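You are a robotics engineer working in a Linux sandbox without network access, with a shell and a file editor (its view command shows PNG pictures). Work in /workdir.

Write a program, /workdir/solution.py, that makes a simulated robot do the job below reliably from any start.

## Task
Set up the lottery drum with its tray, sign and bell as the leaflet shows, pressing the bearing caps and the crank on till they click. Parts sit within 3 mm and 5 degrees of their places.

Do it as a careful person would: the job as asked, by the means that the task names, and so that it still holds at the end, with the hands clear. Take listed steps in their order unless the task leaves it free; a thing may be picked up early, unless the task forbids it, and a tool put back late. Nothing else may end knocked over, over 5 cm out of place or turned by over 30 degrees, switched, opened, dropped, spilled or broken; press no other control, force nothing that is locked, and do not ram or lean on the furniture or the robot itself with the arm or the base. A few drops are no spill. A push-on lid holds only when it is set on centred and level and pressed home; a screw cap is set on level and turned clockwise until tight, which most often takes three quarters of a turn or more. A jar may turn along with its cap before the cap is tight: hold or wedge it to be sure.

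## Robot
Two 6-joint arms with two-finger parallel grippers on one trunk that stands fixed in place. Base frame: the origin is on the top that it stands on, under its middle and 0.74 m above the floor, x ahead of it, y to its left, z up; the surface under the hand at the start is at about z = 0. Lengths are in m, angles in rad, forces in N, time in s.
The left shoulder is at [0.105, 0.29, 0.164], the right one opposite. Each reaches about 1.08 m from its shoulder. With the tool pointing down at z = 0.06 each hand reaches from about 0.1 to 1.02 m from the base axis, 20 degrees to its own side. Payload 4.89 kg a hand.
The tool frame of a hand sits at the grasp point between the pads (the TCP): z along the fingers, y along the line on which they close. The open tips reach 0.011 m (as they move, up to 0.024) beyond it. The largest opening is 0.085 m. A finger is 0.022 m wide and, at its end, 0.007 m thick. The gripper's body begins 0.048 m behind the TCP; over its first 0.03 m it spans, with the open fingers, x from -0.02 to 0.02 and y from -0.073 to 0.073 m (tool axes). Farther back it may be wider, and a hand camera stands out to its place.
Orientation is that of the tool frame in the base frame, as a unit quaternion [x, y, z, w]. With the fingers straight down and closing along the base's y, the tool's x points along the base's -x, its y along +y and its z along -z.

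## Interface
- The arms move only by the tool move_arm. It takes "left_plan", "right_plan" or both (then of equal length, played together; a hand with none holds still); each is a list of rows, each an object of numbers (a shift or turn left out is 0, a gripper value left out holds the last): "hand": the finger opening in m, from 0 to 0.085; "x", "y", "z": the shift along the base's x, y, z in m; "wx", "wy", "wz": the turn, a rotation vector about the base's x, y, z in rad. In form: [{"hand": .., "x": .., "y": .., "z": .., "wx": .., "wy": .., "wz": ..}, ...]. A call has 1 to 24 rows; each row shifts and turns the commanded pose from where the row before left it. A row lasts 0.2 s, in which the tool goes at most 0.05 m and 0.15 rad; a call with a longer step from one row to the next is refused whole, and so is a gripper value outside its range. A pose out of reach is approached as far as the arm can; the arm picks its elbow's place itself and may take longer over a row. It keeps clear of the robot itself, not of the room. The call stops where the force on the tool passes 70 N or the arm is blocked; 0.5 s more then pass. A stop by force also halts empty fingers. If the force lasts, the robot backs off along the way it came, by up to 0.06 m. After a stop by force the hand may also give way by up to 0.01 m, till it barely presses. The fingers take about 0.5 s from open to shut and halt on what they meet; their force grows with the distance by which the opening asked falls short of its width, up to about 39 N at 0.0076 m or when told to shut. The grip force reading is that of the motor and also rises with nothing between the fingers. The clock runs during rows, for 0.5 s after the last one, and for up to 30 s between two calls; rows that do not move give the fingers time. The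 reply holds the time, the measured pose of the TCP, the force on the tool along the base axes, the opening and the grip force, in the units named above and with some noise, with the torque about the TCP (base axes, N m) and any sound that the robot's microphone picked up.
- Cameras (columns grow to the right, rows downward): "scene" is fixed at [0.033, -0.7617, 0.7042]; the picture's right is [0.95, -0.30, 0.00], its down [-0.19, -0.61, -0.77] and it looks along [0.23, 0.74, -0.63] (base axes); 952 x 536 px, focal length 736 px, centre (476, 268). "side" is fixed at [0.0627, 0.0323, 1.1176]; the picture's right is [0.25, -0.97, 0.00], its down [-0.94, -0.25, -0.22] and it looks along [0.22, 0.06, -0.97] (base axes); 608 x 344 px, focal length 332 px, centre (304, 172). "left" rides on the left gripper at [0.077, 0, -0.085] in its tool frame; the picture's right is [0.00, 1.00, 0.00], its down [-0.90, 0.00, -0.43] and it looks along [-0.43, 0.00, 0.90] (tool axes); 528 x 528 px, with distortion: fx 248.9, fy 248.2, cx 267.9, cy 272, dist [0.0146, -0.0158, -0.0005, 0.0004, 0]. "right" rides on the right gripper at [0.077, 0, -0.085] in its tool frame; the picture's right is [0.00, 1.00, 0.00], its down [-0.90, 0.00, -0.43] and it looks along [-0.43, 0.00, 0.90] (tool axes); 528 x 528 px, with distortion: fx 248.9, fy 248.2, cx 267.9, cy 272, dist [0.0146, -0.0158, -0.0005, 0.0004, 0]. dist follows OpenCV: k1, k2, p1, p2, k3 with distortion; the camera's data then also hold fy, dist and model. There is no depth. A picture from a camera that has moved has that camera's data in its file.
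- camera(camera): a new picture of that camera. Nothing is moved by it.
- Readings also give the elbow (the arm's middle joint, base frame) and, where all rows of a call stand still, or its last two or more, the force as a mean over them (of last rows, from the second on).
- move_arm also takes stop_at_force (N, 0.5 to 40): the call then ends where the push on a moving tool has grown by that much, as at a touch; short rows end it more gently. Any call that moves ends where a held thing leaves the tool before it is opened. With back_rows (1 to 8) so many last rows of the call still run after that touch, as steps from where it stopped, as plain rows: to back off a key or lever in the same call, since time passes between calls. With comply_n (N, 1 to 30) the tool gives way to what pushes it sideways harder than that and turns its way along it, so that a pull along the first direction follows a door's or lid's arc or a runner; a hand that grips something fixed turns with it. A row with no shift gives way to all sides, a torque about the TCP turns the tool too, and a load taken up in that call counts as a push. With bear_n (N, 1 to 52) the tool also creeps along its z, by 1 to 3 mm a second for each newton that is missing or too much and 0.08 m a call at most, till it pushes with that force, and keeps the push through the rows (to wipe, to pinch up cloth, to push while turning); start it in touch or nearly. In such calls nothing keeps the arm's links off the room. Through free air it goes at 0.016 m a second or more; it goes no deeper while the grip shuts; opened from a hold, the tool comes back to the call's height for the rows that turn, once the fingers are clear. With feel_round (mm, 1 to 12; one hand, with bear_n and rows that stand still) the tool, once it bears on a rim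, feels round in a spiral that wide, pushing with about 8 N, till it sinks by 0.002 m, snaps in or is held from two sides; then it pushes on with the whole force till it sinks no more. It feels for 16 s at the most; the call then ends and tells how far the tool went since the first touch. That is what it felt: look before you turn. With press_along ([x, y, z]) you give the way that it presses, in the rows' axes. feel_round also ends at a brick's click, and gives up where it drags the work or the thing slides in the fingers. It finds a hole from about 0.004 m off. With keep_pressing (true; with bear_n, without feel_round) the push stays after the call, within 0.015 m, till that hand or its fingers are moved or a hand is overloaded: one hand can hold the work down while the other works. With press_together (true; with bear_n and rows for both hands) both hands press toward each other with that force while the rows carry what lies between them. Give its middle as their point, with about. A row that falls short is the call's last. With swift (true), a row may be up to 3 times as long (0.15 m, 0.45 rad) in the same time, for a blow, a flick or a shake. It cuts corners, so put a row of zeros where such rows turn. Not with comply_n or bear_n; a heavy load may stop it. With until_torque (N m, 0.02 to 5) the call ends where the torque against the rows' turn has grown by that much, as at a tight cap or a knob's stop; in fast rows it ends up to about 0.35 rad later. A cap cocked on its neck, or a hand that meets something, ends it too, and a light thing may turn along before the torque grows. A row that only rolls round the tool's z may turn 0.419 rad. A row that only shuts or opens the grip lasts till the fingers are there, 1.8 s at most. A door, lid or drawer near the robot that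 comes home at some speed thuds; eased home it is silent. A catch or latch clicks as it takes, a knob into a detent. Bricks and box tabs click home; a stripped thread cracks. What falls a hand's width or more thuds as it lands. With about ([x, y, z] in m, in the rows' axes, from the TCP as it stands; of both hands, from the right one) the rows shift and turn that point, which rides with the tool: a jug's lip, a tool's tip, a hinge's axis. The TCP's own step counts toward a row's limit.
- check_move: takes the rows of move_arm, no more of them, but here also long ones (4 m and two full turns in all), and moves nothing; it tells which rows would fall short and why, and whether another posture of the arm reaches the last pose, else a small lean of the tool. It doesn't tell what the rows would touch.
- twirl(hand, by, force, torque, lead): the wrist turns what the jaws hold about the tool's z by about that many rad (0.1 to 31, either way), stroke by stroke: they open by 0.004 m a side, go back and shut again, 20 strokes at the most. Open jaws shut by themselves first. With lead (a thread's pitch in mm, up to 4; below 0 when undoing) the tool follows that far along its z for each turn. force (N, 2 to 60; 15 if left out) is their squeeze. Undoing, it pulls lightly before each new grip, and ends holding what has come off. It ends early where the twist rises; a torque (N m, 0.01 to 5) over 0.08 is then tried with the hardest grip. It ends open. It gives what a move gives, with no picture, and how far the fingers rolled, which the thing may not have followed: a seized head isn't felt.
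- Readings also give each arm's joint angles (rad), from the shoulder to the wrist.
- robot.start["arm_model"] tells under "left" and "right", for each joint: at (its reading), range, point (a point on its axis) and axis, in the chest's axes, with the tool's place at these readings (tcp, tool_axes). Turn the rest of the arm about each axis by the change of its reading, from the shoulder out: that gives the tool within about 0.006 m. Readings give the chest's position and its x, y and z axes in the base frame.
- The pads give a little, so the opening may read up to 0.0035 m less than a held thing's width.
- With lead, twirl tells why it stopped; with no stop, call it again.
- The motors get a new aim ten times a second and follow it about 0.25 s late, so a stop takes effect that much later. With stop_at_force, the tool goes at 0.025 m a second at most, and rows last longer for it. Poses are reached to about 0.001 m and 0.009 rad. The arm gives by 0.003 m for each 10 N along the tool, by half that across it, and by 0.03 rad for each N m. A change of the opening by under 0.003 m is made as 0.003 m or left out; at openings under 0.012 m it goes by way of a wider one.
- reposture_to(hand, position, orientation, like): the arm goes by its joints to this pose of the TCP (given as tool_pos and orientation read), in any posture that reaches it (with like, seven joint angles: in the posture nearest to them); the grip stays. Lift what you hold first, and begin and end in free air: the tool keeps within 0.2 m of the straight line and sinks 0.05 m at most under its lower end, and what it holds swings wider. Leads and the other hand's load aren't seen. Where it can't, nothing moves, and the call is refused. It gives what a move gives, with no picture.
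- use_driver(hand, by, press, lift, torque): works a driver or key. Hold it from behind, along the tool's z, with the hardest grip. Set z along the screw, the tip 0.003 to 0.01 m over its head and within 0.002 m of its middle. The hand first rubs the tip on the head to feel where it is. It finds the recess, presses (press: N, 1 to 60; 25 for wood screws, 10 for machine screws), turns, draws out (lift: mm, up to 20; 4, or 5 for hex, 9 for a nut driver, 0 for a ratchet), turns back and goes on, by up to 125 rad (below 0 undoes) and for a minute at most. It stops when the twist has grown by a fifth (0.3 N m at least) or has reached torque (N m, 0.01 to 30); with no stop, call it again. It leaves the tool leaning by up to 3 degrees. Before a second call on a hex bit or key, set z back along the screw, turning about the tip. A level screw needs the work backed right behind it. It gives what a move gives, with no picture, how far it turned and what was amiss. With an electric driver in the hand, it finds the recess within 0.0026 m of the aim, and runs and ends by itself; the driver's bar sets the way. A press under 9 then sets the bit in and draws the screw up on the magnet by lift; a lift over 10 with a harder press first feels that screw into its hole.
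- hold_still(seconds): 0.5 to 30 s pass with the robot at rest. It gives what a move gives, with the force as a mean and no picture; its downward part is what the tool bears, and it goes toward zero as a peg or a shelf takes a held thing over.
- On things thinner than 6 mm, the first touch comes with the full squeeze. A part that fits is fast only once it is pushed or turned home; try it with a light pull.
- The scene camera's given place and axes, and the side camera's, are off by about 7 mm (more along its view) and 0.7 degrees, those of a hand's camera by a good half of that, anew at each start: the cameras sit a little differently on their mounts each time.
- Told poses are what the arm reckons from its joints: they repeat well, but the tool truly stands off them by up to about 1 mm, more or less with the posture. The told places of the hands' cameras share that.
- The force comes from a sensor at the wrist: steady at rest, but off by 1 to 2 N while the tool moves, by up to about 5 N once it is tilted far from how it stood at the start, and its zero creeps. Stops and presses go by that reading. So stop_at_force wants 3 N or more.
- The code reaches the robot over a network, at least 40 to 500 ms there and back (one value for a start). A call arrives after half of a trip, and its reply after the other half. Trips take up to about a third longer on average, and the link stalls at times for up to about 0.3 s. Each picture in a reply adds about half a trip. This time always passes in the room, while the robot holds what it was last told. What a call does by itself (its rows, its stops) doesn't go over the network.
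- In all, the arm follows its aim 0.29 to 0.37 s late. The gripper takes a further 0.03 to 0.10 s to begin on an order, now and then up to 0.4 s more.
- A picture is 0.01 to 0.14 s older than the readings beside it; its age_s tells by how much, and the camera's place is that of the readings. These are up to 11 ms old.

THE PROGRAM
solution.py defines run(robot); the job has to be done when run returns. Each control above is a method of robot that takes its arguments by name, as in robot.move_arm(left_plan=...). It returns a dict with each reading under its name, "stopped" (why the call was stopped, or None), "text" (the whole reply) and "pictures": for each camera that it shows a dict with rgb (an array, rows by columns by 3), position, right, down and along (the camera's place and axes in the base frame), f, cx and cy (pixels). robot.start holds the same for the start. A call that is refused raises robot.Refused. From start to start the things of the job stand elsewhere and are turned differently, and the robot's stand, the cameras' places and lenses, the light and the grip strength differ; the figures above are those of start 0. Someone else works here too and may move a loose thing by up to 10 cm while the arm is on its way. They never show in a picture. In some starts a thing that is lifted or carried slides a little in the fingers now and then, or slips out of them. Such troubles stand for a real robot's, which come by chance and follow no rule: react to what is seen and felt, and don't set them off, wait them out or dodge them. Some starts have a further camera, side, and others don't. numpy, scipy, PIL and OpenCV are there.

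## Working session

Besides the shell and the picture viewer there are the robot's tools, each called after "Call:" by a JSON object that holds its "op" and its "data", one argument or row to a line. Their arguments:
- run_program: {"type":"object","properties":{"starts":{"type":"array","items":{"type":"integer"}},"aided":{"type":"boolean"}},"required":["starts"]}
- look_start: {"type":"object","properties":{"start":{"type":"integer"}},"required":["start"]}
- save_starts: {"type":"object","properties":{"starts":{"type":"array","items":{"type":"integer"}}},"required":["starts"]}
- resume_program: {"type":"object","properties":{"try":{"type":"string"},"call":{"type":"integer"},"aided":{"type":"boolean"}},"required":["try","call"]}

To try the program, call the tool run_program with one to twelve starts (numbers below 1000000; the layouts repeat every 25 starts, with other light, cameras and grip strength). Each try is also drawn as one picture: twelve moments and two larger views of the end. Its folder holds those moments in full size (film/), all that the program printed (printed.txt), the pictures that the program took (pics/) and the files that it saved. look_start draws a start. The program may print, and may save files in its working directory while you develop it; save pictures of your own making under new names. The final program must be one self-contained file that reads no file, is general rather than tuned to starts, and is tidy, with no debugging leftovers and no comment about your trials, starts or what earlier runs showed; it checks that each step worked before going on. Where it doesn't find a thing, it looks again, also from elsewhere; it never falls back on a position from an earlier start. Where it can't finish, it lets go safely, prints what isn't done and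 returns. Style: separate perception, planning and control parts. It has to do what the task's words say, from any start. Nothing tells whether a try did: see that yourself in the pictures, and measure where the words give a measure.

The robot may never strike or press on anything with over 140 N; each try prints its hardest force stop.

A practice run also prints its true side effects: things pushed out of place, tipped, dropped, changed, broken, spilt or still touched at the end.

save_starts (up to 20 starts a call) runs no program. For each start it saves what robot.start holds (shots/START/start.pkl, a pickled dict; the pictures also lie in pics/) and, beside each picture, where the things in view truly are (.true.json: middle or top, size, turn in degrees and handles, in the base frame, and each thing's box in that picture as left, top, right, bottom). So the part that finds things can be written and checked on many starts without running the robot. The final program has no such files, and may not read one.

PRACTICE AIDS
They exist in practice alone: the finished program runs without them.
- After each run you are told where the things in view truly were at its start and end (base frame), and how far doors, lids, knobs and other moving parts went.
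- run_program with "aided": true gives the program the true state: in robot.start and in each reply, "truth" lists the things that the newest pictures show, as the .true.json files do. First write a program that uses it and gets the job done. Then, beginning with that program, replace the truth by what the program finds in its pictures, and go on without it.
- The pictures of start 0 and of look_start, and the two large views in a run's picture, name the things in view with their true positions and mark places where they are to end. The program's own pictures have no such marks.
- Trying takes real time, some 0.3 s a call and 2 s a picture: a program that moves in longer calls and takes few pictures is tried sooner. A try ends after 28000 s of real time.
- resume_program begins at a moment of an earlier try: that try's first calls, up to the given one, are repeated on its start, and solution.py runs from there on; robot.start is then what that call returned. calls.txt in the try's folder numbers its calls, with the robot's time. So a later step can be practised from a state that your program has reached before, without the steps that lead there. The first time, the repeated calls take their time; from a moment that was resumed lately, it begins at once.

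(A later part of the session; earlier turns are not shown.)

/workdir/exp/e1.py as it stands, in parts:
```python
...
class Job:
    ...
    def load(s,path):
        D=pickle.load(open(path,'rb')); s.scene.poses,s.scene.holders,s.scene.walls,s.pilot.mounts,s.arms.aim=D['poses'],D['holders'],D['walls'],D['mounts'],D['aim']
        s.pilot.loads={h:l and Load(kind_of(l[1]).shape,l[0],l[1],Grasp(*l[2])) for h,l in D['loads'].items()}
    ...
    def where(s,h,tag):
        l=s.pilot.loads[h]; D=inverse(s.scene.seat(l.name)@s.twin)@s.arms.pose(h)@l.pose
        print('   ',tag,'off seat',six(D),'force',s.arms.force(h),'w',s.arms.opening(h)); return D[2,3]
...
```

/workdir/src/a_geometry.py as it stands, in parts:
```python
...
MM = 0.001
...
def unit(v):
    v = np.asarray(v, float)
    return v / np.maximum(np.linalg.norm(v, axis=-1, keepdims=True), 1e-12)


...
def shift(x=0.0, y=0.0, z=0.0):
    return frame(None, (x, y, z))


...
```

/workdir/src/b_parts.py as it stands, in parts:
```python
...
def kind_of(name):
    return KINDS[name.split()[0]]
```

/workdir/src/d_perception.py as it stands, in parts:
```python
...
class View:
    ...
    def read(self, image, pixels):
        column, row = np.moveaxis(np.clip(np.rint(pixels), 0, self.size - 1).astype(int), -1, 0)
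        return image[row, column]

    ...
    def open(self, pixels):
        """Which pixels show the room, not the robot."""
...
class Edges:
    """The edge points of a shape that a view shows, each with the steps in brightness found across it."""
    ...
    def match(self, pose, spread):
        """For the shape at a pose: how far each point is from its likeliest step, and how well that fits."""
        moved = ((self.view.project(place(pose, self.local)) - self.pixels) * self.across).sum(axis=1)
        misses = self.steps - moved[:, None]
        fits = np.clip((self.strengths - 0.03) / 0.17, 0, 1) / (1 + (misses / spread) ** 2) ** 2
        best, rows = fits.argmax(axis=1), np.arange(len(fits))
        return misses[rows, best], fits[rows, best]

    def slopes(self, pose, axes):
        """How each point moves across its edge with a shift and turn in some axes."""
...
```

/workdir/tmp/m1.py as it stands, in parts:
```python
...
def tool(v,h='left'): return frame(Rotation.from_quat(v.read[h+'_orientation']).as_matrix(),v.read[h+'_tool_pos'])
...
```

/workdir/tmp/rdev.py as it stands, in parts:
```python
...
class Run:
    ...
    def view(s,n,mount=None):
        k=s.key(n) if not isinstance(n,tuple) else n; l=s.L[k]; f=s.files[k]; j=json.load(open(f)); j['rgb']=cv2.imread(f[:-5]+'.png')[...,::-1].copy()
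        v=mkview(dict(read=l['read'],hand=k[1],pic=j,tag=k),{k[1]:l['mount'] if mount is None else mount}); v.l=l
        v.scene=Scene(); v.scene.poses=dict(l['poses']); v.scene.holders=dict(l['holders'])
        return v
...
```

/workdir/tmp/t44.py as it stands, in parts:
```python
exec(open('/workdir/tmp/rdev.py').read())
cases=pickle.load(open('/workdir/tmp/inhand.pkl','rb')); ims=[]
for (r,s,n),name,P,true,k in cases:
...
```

View /workdir/tmp/o.png

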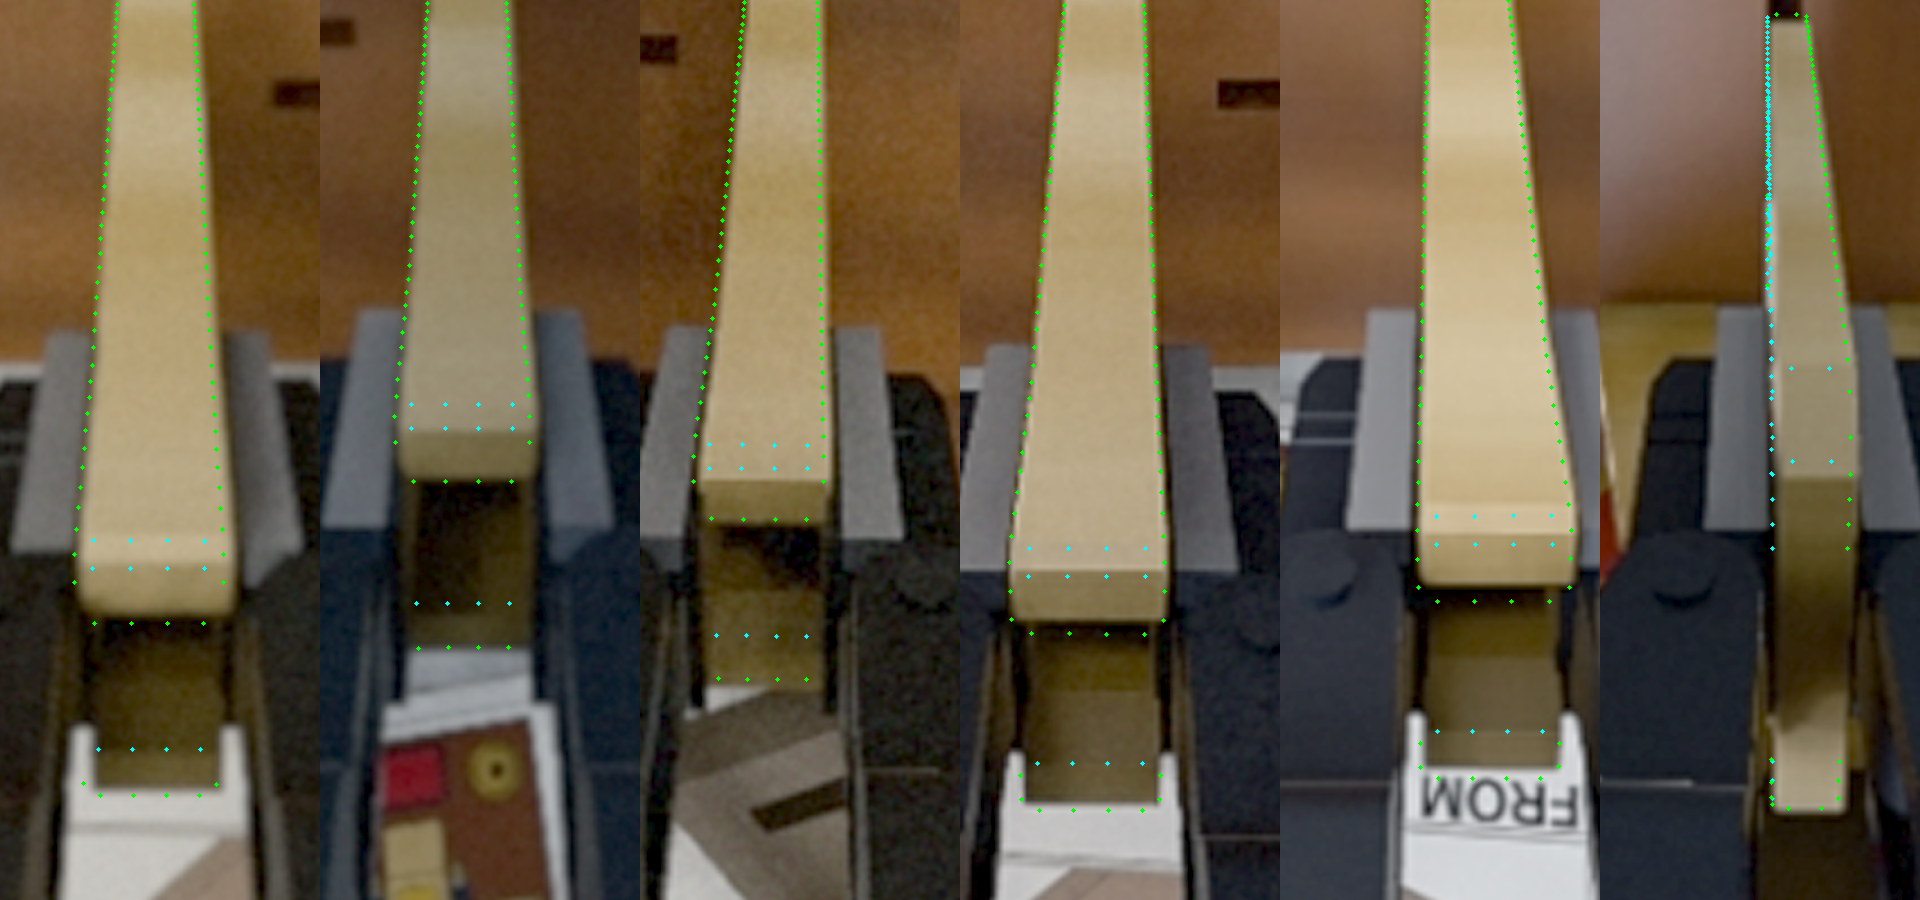

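```bash
cd /workdir && cat > tmp/t43.py <<'E'
exec(open('/workdir/tmp/rdev.py').read())
import time
cases=[c for c in pickle.load(open('/workdir/tmp/inhand.pkl','rb')) if c[0][0]==18]; runs={}
def curve(shape,tool,pose,view,depths):
    down=unit(-tool[2,:3]*(1,0,1)); out=[]
    for d in depths:
        P=tool@shift(*d*down)@pose
        e=Edges(view,shape,P,(),4.0,True)
        if len(e.local)<3: out.append([0]*4); continue
        tell=(e.slopes(P,tool)[:,:3]@down*MM)
        w=np.minimum(np.abs(tell),1.0)**2
        row=[]
        for inner,sp in ((0,2.5),(0.2,2.5),(0.2,0),(0.0,0)):
            if sp: f=e.match(P,sp)[1]
            else:
                s=np.maximum(np.abs(tell)*1.2,1.5)[:,None]
                f=(np.clip((e.strengths-0.03)/0.35,0,1)/(1+(e.steps/s)**2)**2).max(axis=1)
            ww=w*np.where(e.rim,1,inner)
            row.append((f*ww).sum()/(ww.sum()+2))
        out.append(row)
    return np.array(out)
depths=np.arange(-3,20,0.5)*MM
ims=[]; res=[]
for (r,s,n),name,P,true,k in cases:
    R=runs.setdefault((r,s),None) or Run(r,s); runs[r,s]=R
    v=R.view(k); t=time.time(); c=curve(kind_of(name).shape,v.tool,P,v,depths); t=time.time()-t
    est=depths[c.argmax(axis=0)]/MM
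    res.append((name,true,est))
    im=np.full((110,200,3),255,np.uint8)
    for j,col in ((1,(0,0,0)),(2,(0,0,255))):
        pts=np.c_[(depths/MM+8)*7,108-100*c[:,j]].astype(np.int32); cv2.polylines(im,[pts],False,col)
    cv2.line(im,(int((true+8)*7),0),(int((true+8)*7),110),(0,160,0)); cv2.putText(im,'%d/%d %s'%(s,n,name),(60,12),0,0.4,(0,0,255) if abs(est[2]-true)>1.5 else (200,0,0)); im[:,-1]=0; im[-1]=0
    ims.append(im)
print(t)
while len(ims)%10: ims.append(0*ims[0])
cv2.imwrite('/workdir/tmp/o.png',np.vstack([np.hstack(ims[i:i+10]) for i in range(0,len(ims),10)]))
for j in range(4):
  for kind in 'post tray drum cap crank sign bell'.split():
    print(j,kind,[round(float(e[j]-t),1) for n,t,e in res if n.startswith(kind)])
E
python tmp/t43.py
```

```text
0.18818950653076172
0 post [-0.6, 0.2, 0.1, 1.1, 0.3, -0.3, 0.6, -0.7, 0.9, 1.5, 1.8, 0.1, 2.0, 1.4, 0.7, 0.3, -0.3, 0.3, -0.6, -0.9, -0.8, -0.5, -0.2, -0.5, 0.9, 1.4, 1.5, 2.2]
0 tray [-0.5, 1.3, 0.5, 1.2, -0.0, -0.3, -0.3, 0.3, -0.3]
0 drum [-0.7, -1.1, 0.4, -0.7, -0.3, -0.3, -0.3, -0.8]
0 cap [1.7, 0.8, -0.5, 1.1, 1.4, 1.0, -0.3, 1.7, -0.5, 0.0, -0.3, -0.7, -0.6, -0.4, 0.1, -0.3, -0.8, -0.4, -0.0, -0.7, -0.8, 0.3, 0.3, 0.4, 0.4, -0.2, -0.6, -0.2, -0.2]
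0 crank [1.2, 0.6, 1.1, 0.2, -0.5, -0.9]
0 sign [0.4, -0.4]
0 bell [-0.4, -0.7]
1 post [-0.6, 0.2, 0.1, 0.6, 0.3, -0.3, 0.1, -0.7, 0.9, 1.5, 1.8, 0.1, 0.5, 0.4, 0.7, -0.2, -0.3, -0.2, -0.6, -0.9, -0.8, -0.5, -0.2, -0.5, 0.4, 0.9, 1.5, 2.2]
1 tray [-0.5, -0.7, 0.5, -0.3, -0.0, -0.3, -0.3, 0.3, -0.3]
1 drum [-0.7, -1.1, 0.4, -0.7, -0.3, -0.8, -0.3, -0.8]
1 cap [1.7, 0.8, -0.5, 1.1, 1.4, 1.0, -0.3, 1.7, -0.5, 0.0, -0.3, -0.7, -0.6, -0.4, 0.1, -0.3, -0.8, -0.4, -0.0, -0.7, -0.8, 0.3, 0.3, 0.4, 0.4, -0.2, -0.6, -0.2, -0.2]
1 crank [1.2, 0.6, 0.6, 0.2, -0.5, -0.9]
1 sign [0.4, -0.4]
1 bell [-0.9, -0.7]
2 post [-0.6, 0.2, 0.1, 1.1, 0.3, -0.3, 0.6, -0.7, 0.9, 1.5, 1.8, 0.1, 1.5, 1.4, 0.7, -0.2, -0.3, -0.2, -0.6, -0.9, -0.8, -0.5, -0.2, -0.5, 0.9, 0.9, 1.5, 1.2]
2 tray [-0.5, -0.7, 0.5, 1.2, -0.0, -0.3, -0.3, 0.3, -0.3]
2 drum [-0.7, -1.1, 0.4, -0.7, -0.3, -0.3, -0.3, -0.8]
2 cap [1.7, 0.8, 0.0, 1.1, 1.4, 1.0, 0.2, 1.7, -0.5, 0.0, -0.3, -0.7, -8.6, -0.4, 0.1, -0.3, -0.8, -0.4, -0.0, -0.7, -0.8, 0.3, 0.3, 0.4, 0.4, -0.7, -0.6, -0.2, -0.7]
2 crank [1.2, 0.6, 1.1, 0.2, -1.0, -0.9]
2 sign [0.4, -0.4]
2 bell [-0.9, -0.7]
3 post [-0.6, 0.2, 0.6, 1.1, 0.3, 0.7, 0.6, 0.3, 0.4, 1.5, 1.8, 1.6, 1.5, 1.4, 0.7, 0.3, 0.2, 0.3, -0.6, -0.4, -0.8, -0.5, -0.2, 0.0, 0.9, 0.9, 1.5, 2.2]
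3 tray [-0.5, 1.3, 0.5, 1.7, -0.0, -0.3, -0.3, 0.3, -0.3]
3 drum [-0.7, -1.1, 0.4, -0.7, -0.3, -0.3, -0.3, -0.8]
3 cap [1.7, 0.8, 0.0, 1.1, 1.4, 1.0, 0.2, 1.7, -0.5, 0.0, -0.3, -0.7, -8.6, -0.4, 0.1, -0.3, -0.8, -0.4, -0.0, -0.7, -0.8, 0.3, 0.3, 0.4, 0.4, -0.7, -0.6, -0.2, -0.7]
3 crank [1.2, 0.6, 1.1, 0.2, -1.0, -0.9]
3 sign [0.4, -0.4]
3 bell [-0.9, -0.7]
```

View /workdir/tmp/o.png

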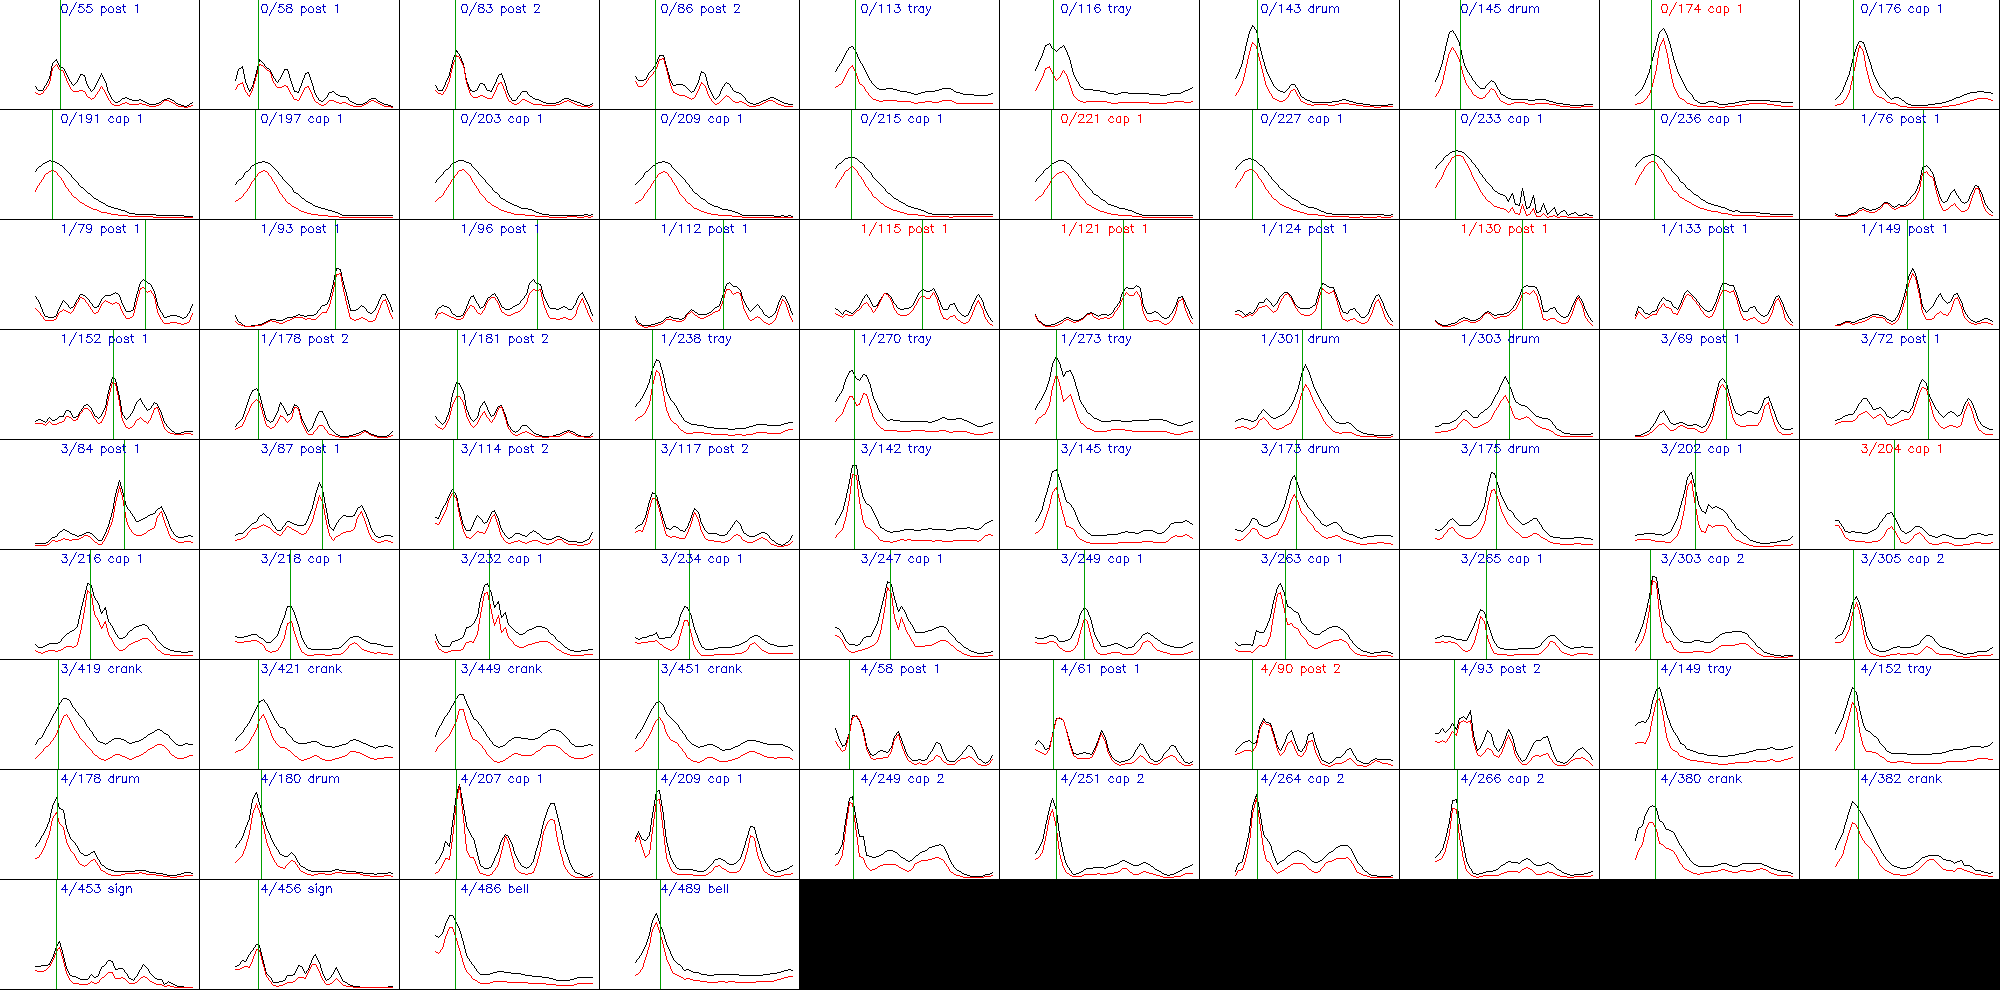

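```bash
cd /workdir && ls && wc -l src/*.py && cat src/a_geometry.py src/b_parts.py
```

```text
build.py
exp
pics
runs
shots
solution.py
src
src_bak1
src_bak2
src_bak3
start0
tmp
   230 src/a_geometry.py
   126 src/b_parts.py
   105 src/c_robot.py
   464 src/d_perception.py
   382 src/e_planning.py
   244 src/f_control.py
   188 src/g_lookout.py
   203 src/h_fitter.py
   146 src/i_job.py
  2088 total
"""Sets up the lottery drum: posts, tray, drum, bearing caps, crank, sign, bell.

The file has five parts: geometry and the parts' shapes, perception, planning,
control, and the job itself.  Lengths are in metres, poses are 4x4 matrices.
"""
import contextlib
import functools
import itertools
import re
from collections import namedtuple

import cv2
import numpy as np
from scipy.spatial import ConvexHull
from scipy.spatial.transform import Rotation

# =============================================================================
# Geometry
# =============================================================================

MM = 0.001
DEG = np.pi / 180
X, Y, Z = np.eye(3)


def first(entry):
    """What a score or cost with its subject is sorted by."""
    return entry[0]


def unit(v):
    v = np.asarray(v, float)
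    return v / np.maximum(np.linalg.norm(v, axis=-1, keepdims=True), 1e-12)


def frame(rotation=None, origin=(0, 0, 0)):
    pose = np.eye(4)
    if rotation is not None:
        pose[:3, :3] = rotation
    pose[:3, 3] = origin
    return pose


def shift(x=0.0, y=0.0, z=0.0):
    return frame(None, (x, y, z))


def turn(vector, about=(0, 0, 0)):
    """The pose that turns by a rotation vector about a point."""
    rotation = cv2.Rodrigues(np.asarray(vector, float))[0]
    return frame(rotation, about - rotation @ np.asarray(about, float))


def twist(six):
    """The pose of a shift (first three numbers) and a turn (last three)."""
    return shift(*six[:3]) @ turn(six[3:])


def inverse(pose):
    return frame(pose[:3, :3].T, -pose[:3, :3].T @ pose[:3, 3])


def place(pose, points):
    return np.asarray(points, float) @ pose[:3, :3].T + pose[:3, 3]


def rotation_between(start, end):
    """The rotation vector, in the outer axes, from one pose to another."""
    return Rotation.from_matrix(end[:3, :3] @ start[:3, :3].T).as_rotvec()


def gap(one, other):
    """Distance and angle between two poses."""
    return np.linalg.norm(one[:3, 3] - other[:3, 3]), np.linalg.norm(rotation_between(one, other))


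def heading(pose):
    return np.arctan2(pose[1, 0], pose[0, 0])


def slant(pose):
    """How far a pose's z axis is from pointing straight down."""
    return np.arccos(np.clip(-pose[2, 2], -1, 1))


def wrap(angle):
    return (angle + np.pi) % (2 * np.pi) - np.pi


class Solid:
    """A convex body of one colour: its corners, face planes and edges."""

    def __init__(self, corners, colour=None):
        self.corners = np.asarray(corners, float)
        self.colour = colour
        hull = ConvexHull(self.corners)
        planes = hull.equations
        _, distinct = np.unique(np.round(planes, 5) + 0.0, axis=0, return_index=True)
        self.normals, self.offsets = planes[distinct, :3], planes[distinct, 3]
        self.triangles = self.corners[hull.simplices]
        self.triangle_normals = planes[:, :3]
        self.edges = []
        for i, neighbours in enumerate(hull.neighbors):
            for k, j in enumerate(neighbours):
                if i < j and planes[i, :3] @ planes[j, :3] < 0.9999:
                    a, b = self.corners[np.delete(hull.simplices[i], k)]
                    self.edges.append((a, b, planes[i, :3], planes[j, :3]))

    def distance(self, points):
        """Signed distance to the nearest face plane; never more than the true distance."""
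        return (points @ self.normals.T + self.offsets).max(axis=-1)

    def crossed(self, points, eye):
        """Which of the sight lines from the points to the eye pass through the body."""
        at_point = points @ self.normals.T + self.offsets + 0.15 * MM
        at_eye = self.normals @ eye + self.offsets + 0.15 * MM
        slope = at_point - at_eye
        share = at_point / np.where(np.abs(slope) < 1e-12, 1e-12, slope)
        enters = np.where(slope >= 0, share, 0.0).max(axis=1)
        leaves = np.where(slope < 0, share, 1.0).min(axis=1)
        return np.maximum(enters, 0.0) < np.minimum(leaves, 1.0)


def box(xs, ys, zs, colour=None):
    """A box from its ranges in millimetres."""
    return Solid(np.array(list(itertools.product(xs, ys, zs)), float) * MM, colour)


def plate(outline, thickness, colour):
    """A flat piece in the x-z plane from its outline in millimetres."""
    return Solid(np.array([(x, y, z) for x, z in outline for y in (-thickness / 2, thickness / 2)]) * MM, colour)


def turned(profile, colour, axis=2, centre=(0, 0, 0), sides=24):
    """A body of revolution from (place along the axis, radius) pairs in millimetres."""
    angles = (np.arange(sides) + 0.5) * 2 * np.pi / sides
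    corners = np.array([(r * np.cos(a), r * np.sin(a), h) for h, r in profile for a in angles])
    return Solid((np.roll(corners, axis + 1, axis=1) + centre) * MM, colour)


def outline(points, normal):
    """The edges of a closed line, in millimetres, drawn on or cut into a face."""
    points = np.asarray(points, float) * MM
    return [(a, b, normal, normal) for a, b in zip(points, np.roll(points, -1, axis=0))]


def rectangle(x, y, width, depth, z):
    return outline([(x + i * width / 2, y + j * depth / 2, z) for i, j in ((-1, -1), (1, -1), (1, 1), (-1, 1))], Z)


class Shape:
    """A rigid thing made of solids, with sample points on its edges and its surface."""

    def __init__(self, solids, lines=(), spacing=2.5 * MM):
        self.solids, self.lines = solids, lines
        self.corners = np.vstack([solid.corners for solid in solids])
        self.low, self.high = self.corners.min(axis=0), self.corners.max(axis=0)
        self.centre = (self.low + self.high) / 2
        self.radius = np.linalg.norm(self.corners - self.centre, axis=1).max()
        self._sample_edges(spacing)
        self._sample_surface(spacing)
        points = np.vstack([self.corners, self.edge_points, self.skin] + [solid.corners.mean(axis=0) for solid in solids])
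        self.probes = points[np.unique(np.round(points / (6 * MM)), axis=0, return_index=True)[1]]

    def _buried(self, points, owner, depth):
        others = [solid.distance(points) < -depth for solid in self.solids if solid is not owner]
        return np.any(others, axis=0) if others else np.zeros(len(points), bool)

    def _sample_edges(self, spacing):
        rows, self.edge_colours = [], []
        sources = [(solid, edge) for solid in self.solids for edge in solid.edges]
        for solid, (a, b, left, right) in sources + [(None, line) for line in self.lines]:
            length = np.linalg.norm(b - a)
            if length < 0.4 * spacing:
                continue
            count = max(1, int(length / spacing))
            points = a + (np.arange(count)[:, None] + 0.5) / count * (b - a)
            rounded = solid is not None and left @ right > np.cos(35 * DEG)
            if solid is not None:
                points = points[~self._buried(points, solid, -0.01 * MM)]
            rows += [np.r_[point, unit(b - a), left, right, rounded] for point in points]
            self.edge_colours += [solid.colour if solid else ""] * len(points)
        rows = np.array(rows)
        self.edge_points, self.edge_ways = rows[:, 0:3], rows[:, 3:6]
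        self.edge_faces, self.edge_rounded = (rows[:, 6:9], rows[:, 9:12]), rows[:, 12] > 0
        self.edge_colours = np.array(self.edge_colours)

    def _sample_surface(self, spacing):
        random = np.random.default_rng(0)
        points, normals, colours = [], [], []
        for solid in self.solids:
            a, b, c = solid.triangles.transpose(1, 0, 2)
            areas = np.linalg.norm(np.cross(b - a, c - a), axis=1) / 2
            count = int(areas.sum() / (1.6 * spacing) ** 2) + 4
            picks = np.searchsorted(np.cumsum(areas), (np.arange(count) + 0.5) / count * areas.sum())
            found = np.einsum("nk,nkd->nd", random.dirichlet(np.ones(3), count), solid.triangles[picks])
            keep = ~self._buried(found, solid, -0.01 * MM)
            points.append(found[keep])
            normals.append(solid.triangle_normals[picks][keep])
            colours += [solid.colour] * int(keep.sum())
        self.skin, self.skin_normals, self.skin_colours = np.vstack(points), np.vstack(normals), np.array(colours)

    def distance(self, points):
        return np.min([solid.distance(points) for solid in self.solids], axis=0)

    def within(self, points, reach):
        """Which points lie within reach of the bounding box."""
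        return np.all((points > self.low - reach) & (points < self.high + reach), axis=-1)

    def hides(self, points, eye):
        """Which points the shape hides from an eye; a solid that holds the eye hides nothing."""
        sights = unit(points - eye)
        aside = np.linalg.norm(np.cross(sights, self.centre - eye), axis=1)
        near, hidden = np.flatnonzero(aside < self.radius), np.zeros(len(points), bool)
        for solid in self.solids if len(near) else []:
            if solid.distance(eye) > 6 * MM:
                hidden[near] |= solid.crossed(points[near], eye)
        return hidden


def joined(*pieces):
    """One shape out of several, each given with its pose."""
    solids = [Solid(place(pose, solid.corners), solid.colour) for shape, pose in pieces for solid in shape.solids]
    lines = [(*place(pose, line[:2]), *(line[2:] @ pose[:3, :3].T)) for shape, pose in pieces for line in shape.lines]
    return Shape(solids, lines, spacing=4 * MM)


def room_among(points, bodies):
    """How far each point is from the nearest of some things, given as shapes and poses; at most a metre."""
    return np.min([np.ones(len(points))] + [shape.distance(place(inverse(pose), points)) for shape, pose in bodies], axis=0)

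# =============================================================================
# The kit: shapes in millimetres.  The base's x runs along the axle to the crank.
# =============================================================================

BASE_TOP = 22.0
POST_X, AXLE_Y, AXLE_Z = 39.0, 35.0, 117.0
POST_HEIGHT = 116.0
SIGN_AT, TRAY_AT, BELL_AT = (-88.0, 40.0), (0.0, -74.0), (-85.0, -68.0)
RACK_TOP, RACK_PITCH = 24.0, 55.0
CRANK_THROW = 46.0


def _octagon(apothem, x):
    radius = apothem / np.cos(22.5 * DEG)
    return [(x, radius * np.cos(a), radius * np.sin(a)) for a in (22.5 + 45 * np.arange(8)) * DEG]


def _on_leaflet(corners, colour, proud=0.2):
    """A patch of print, given along and up the leaning sheet."""
    sheet = shift(-96.5 * MM, 0, 2 * MM) @ turn(30 * DEG * Y)
    return Solid(place(sheet, np.array([(x, -u, v) for u, v in corners for x in (-proud, 3.0)]) * MM), colour)


BASE = Shape(
    [box((-125, 125), (-110, 110), (0, BASE_TOP), "brown"),
     turned([(BASE_TOP, 17.5), (29.5, 16), (31, 14)], "black", centre=(*BELL_AT, 0))],
    rectangle(-POST_X, AXLE_Y, 13, 41, BASE_TOP) + rectangle(POST_X, AXLE_Y, 13, 41, BASE_TOP)
    + rectangle(*SIGN_AT, 51, 7, BASE_TOP) + rectangle(*TRAY_AT, 72, 52, BASE_TOP), spacing=4 * MM)
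POST = Shape(
    [plate([(-34, 0), (34, 0), (15, 91), (-15, 91)], 12, "wood"),
     plate([(-20, -16), (20, -16), (20, 0), (-20, 0)], 12, "wood")]
    + [plate([(5.5 * s, 91), (15 * s, 91), (15 * s, 114.5), (13.5 * s, POST_HEIGHT), (7.5 * s, POST_HEIGHT),
              (5.5 * s, 113)], 12, "wood") for s in (-1, 1)])
SIGN = Shape(
    [plate([(-25, -14), (25, -14), (25, 81), (20, 86), (-20, 86), (-25, 81)], 6, "card")],
    [edge for s in (-1, 1) for edge in outline([(-22, 3 * s, 5), (22, 3 * s, 5), (22, 3 * s, 79), (-22, 3 * s, 79)], s * Y)])
RACK = Shape([box((-42.5, 42.5), (-80, 80), (0, RACK_TOP), "rack")], spacing=4 * MM)
RACK_PLACES = {"post 1": shift(0, -RACK_PITCH * MM, RACK_TOP * MM), "post 2": shift(0, 0, RACK_TOP * MM),
               "sign": shift(0, RACK_PITCH * MM, RACK_TOP * MM)}
FULL_RACK = joined((RACK, np.eye(4)), *zip((POST, POST, SIGN), RACK_PLACES.values()))
TRAY = Shape(
    [Solid(np.array([(i * x, j * y, z) for x, y in ((34.8, 22), (32, 24.8)) for i in (-1, 1) for j in (-1, 1)
                     for z in (0.5, 19.6)]) * MM, "red")], rectangle(0, 0, 64.5, 44.5, 19.6))
DRUM = Shape(
    [Solid(np.array(_octagon(69.3, -27) + _octagon(69.3, 27)) * MM, "wood"),
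     Solid(np.array(_octagon(63.5, -27.1) + _octagon(63.5, 27.1)) * MM, "red"),
     box((-18, 18), (-20, 20), (60, 69.5), "gold"),
     turned([(-32, 9), (32, 9)], "gold", axis=0),
     turned([(-48, 5), (64.5, 5), (66, 3.7)], "steel", axis=0)], spacing=3.5 * MM)
CAP = Shape([box((-18.5, 18.5), (-9.5, 9.5), (0, 22), "black")], spacing=2 * MM)
CRANK = Shape(
    [turned([(0, 11), (24, 11)], "black", axis=0),
     box((18, 24), (-6.5, 6.5), (-CRANK_THROW - 6, 0), "black"),
     turned([(24, 8), (28, 11), (53, 11), (56, 9.3)], "red", axis=0, centre=(0, 0, -CRANK_THROW))], spacing=2 * MM)
BELL = Shape(
    [turned([(0, 24.5), (2, 24), (10, 20)], "gold"),
     turned([(10, 20), (34, 16.8), (39, 13.5), (42, 7)], "gold"),
     turned([(42, 5), (78, 8.3), (88, 8.3), (93, 7), (96, 4.8)], "handle")])
LEAFLET = Shape(
    [_on_leaflet([(-210, 0), (210, 0), (210, 303), (-210, 303)], "white", 0.0),
     _on_leaflet([(-198, 216), (-141, 194), (-106, 221), (-163, 243)], "brown"),
     _on_leaflet([(-146, 35), (-90, 13), (-56, 42), (-112, 50)], "brown"),
     _on_leaflet([(63, 13), (91, 13), (91, 81), (63, 81)], "brown"),
     _on_leaflet([(113, 13), (141, 13), (141, 81), (113, 81)], "brown"),
     _on_leaflet([(29, 226), (56, 214), (72, 233), (42, 243)], "red")], spacing=8 * MM)
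# The table to the right of the kit, seen from the leaflet: other work lies there, and the hands keep off it.
NEXT_PLACE = Shape([box((-450, -130), (-900, -385), (0, 32)), box((-110, 100), (-900, -500), (0, 270))], spacing=40 * MM)


# A grip: the point between the pads, the line on which they close, the width there (mm), how far the
# fingertips may go beyond the point (mm, best first), and what the grip costs compared with the best one.
Grip = namedtuple("Grip", "point axis width depths cost")
# A kind of part: its shape, its grips, the turns that leave it looking the same, and the poses it can rest in.
Kind = namedtuple("Kind", "shape grips twins rests")


def _resting(shape, *turns):
    """The poses of a shape lying on z = 0, middle over the origin, after each of some turns."""
    poses = [turn(np.array(vector) * DEG) for vector in turns]
    return [shift(*-place(pose, shape.centre)[:2], -place(pose, shape.corners)[:, 2].min()) @ pose for pose in poses]


SAME, HALF_TURN = np.eye(4), turn(np.pi * Z)
KINDS = {
    "base": Kind(BASE, [], [SAME], [SAME]),
    "leaflet": Kind(LEAFLET, [], [SAME], [SAME]),
    "rack": Kind(RACK, [], [SAME, HALF_TURN], [SAME]),
    "post": Kind(POST, [Grip((0, 0, 94), Y, 12, (20,), 0), Grip((0, 0, 100), X, 30, (8, 4, 1), 0.5)],
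                 [SAME, HALF_TURN], _resting(POST, (90, 0, 0))),
    "sign": Kind(SIGN, [Grip((0, 0, 64), Y, 6, (18,), 0), Grip((0, 0, 66), X, 50, (10, 2, -3, -6), 0.5)],
                 [SAME, HALF_TURN], _resting(SIGN, (90, 0, 0))),
    "tray": Kind(TRAY, [Grip((0, 0, 13), Y, 50, (4, 0), 0), Grip((0, 0, 13), X, 70, (4, 0), 0.4)],
                 [SAME, HALF_TURN], _resting(TRAY, (0, 0, 0), (180, 0, 0), (90, 0, 0), (0, 90, 0))),
    "drum": Kind(DRUM, [Grip((0, 0, 0), X, 54, (-31, -38), 0)],
                 [SAME], _resting(DRUM, *[(45 * k, 0, 0) for k in range(8)])),
    "cap": Kind(CAP, [Grip((0, y, 13), X, 37, (7, 3), abs(y) / 20) for y in (0, -4, 4)] + [Grip((0, 0, 13), Y, 19, (7, 3), 1)],
                [SAME, HALF_TURN], _resting(CAP, (0, 0, 0), (90, 0, 0), (180, 0, 0), (0, 90, 0))),
    "crank": Kind(CRANK, [Grip((41, 0, -CRANK_THROW), Z, 22, (7, 4, 2), 0)],
                  [SAME], _resting(CRANK, (-90, 0, 0), (90, 0, 0))),
    "bell": Kind(BELL, [Grip((0, 0, 78), np.array([np.cos(a), np.sin(a), 0]), 16, (16, 6, 0), 0) for a in np.arange(6) * 30 * DEG],
                 [turn(a * Z) for a in np.arange(4) * 90 * DEG], _resting(BELL, (0, 0, 0), (101.5, 0, 0))),
}


def _seat(x, y, z, quarter_turns=0):
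    return shift(x * MM, y * MM, z * MM) @ turn(quarter_turns * 90 * DEG * Z)


# The leaflet's steps in order: each part's place on the base, over what length it slides in, and from which side.
Step = namedtuple("Step", "seat entry side", defaults=[Z])
STEPS = {
    "post 1": Step(_seat(-POST_X, AXLE_Y, BASE_TOP, 1), 16 * MM),
    "post 2": Step(_seat(POST_X, AXLE_Y, BASE_TOP, 1), 16 * MM),
    "tray": Step(_seat(*TRAY_AT, BASE_TOP - 5), 5 * MM),
    "drum": Step(_seat(0, AXLE_Y, AXLE_Z), 29 * MM),
    "cap 1": Step(_seat(-POST_X, AXLE_Y, 128, 1), 10 * MM),
    "cap 2": Step(_seat(POST_X, AXLE_Y, 128, 1), 10 * MM),
    "crank": Step(_seat(52, AXLE_Y, AXLE_Z), 14 * MM, X),
    "sign": Step(_seat(*SIGN_AT, BASE_TOP), 14 * MM),
    "bell": Step(_seat(*BELL_AT, BASE_TOP), 9 * MM),
}


def kind_of(name):
    return KINDS[name.split()[0]]
```

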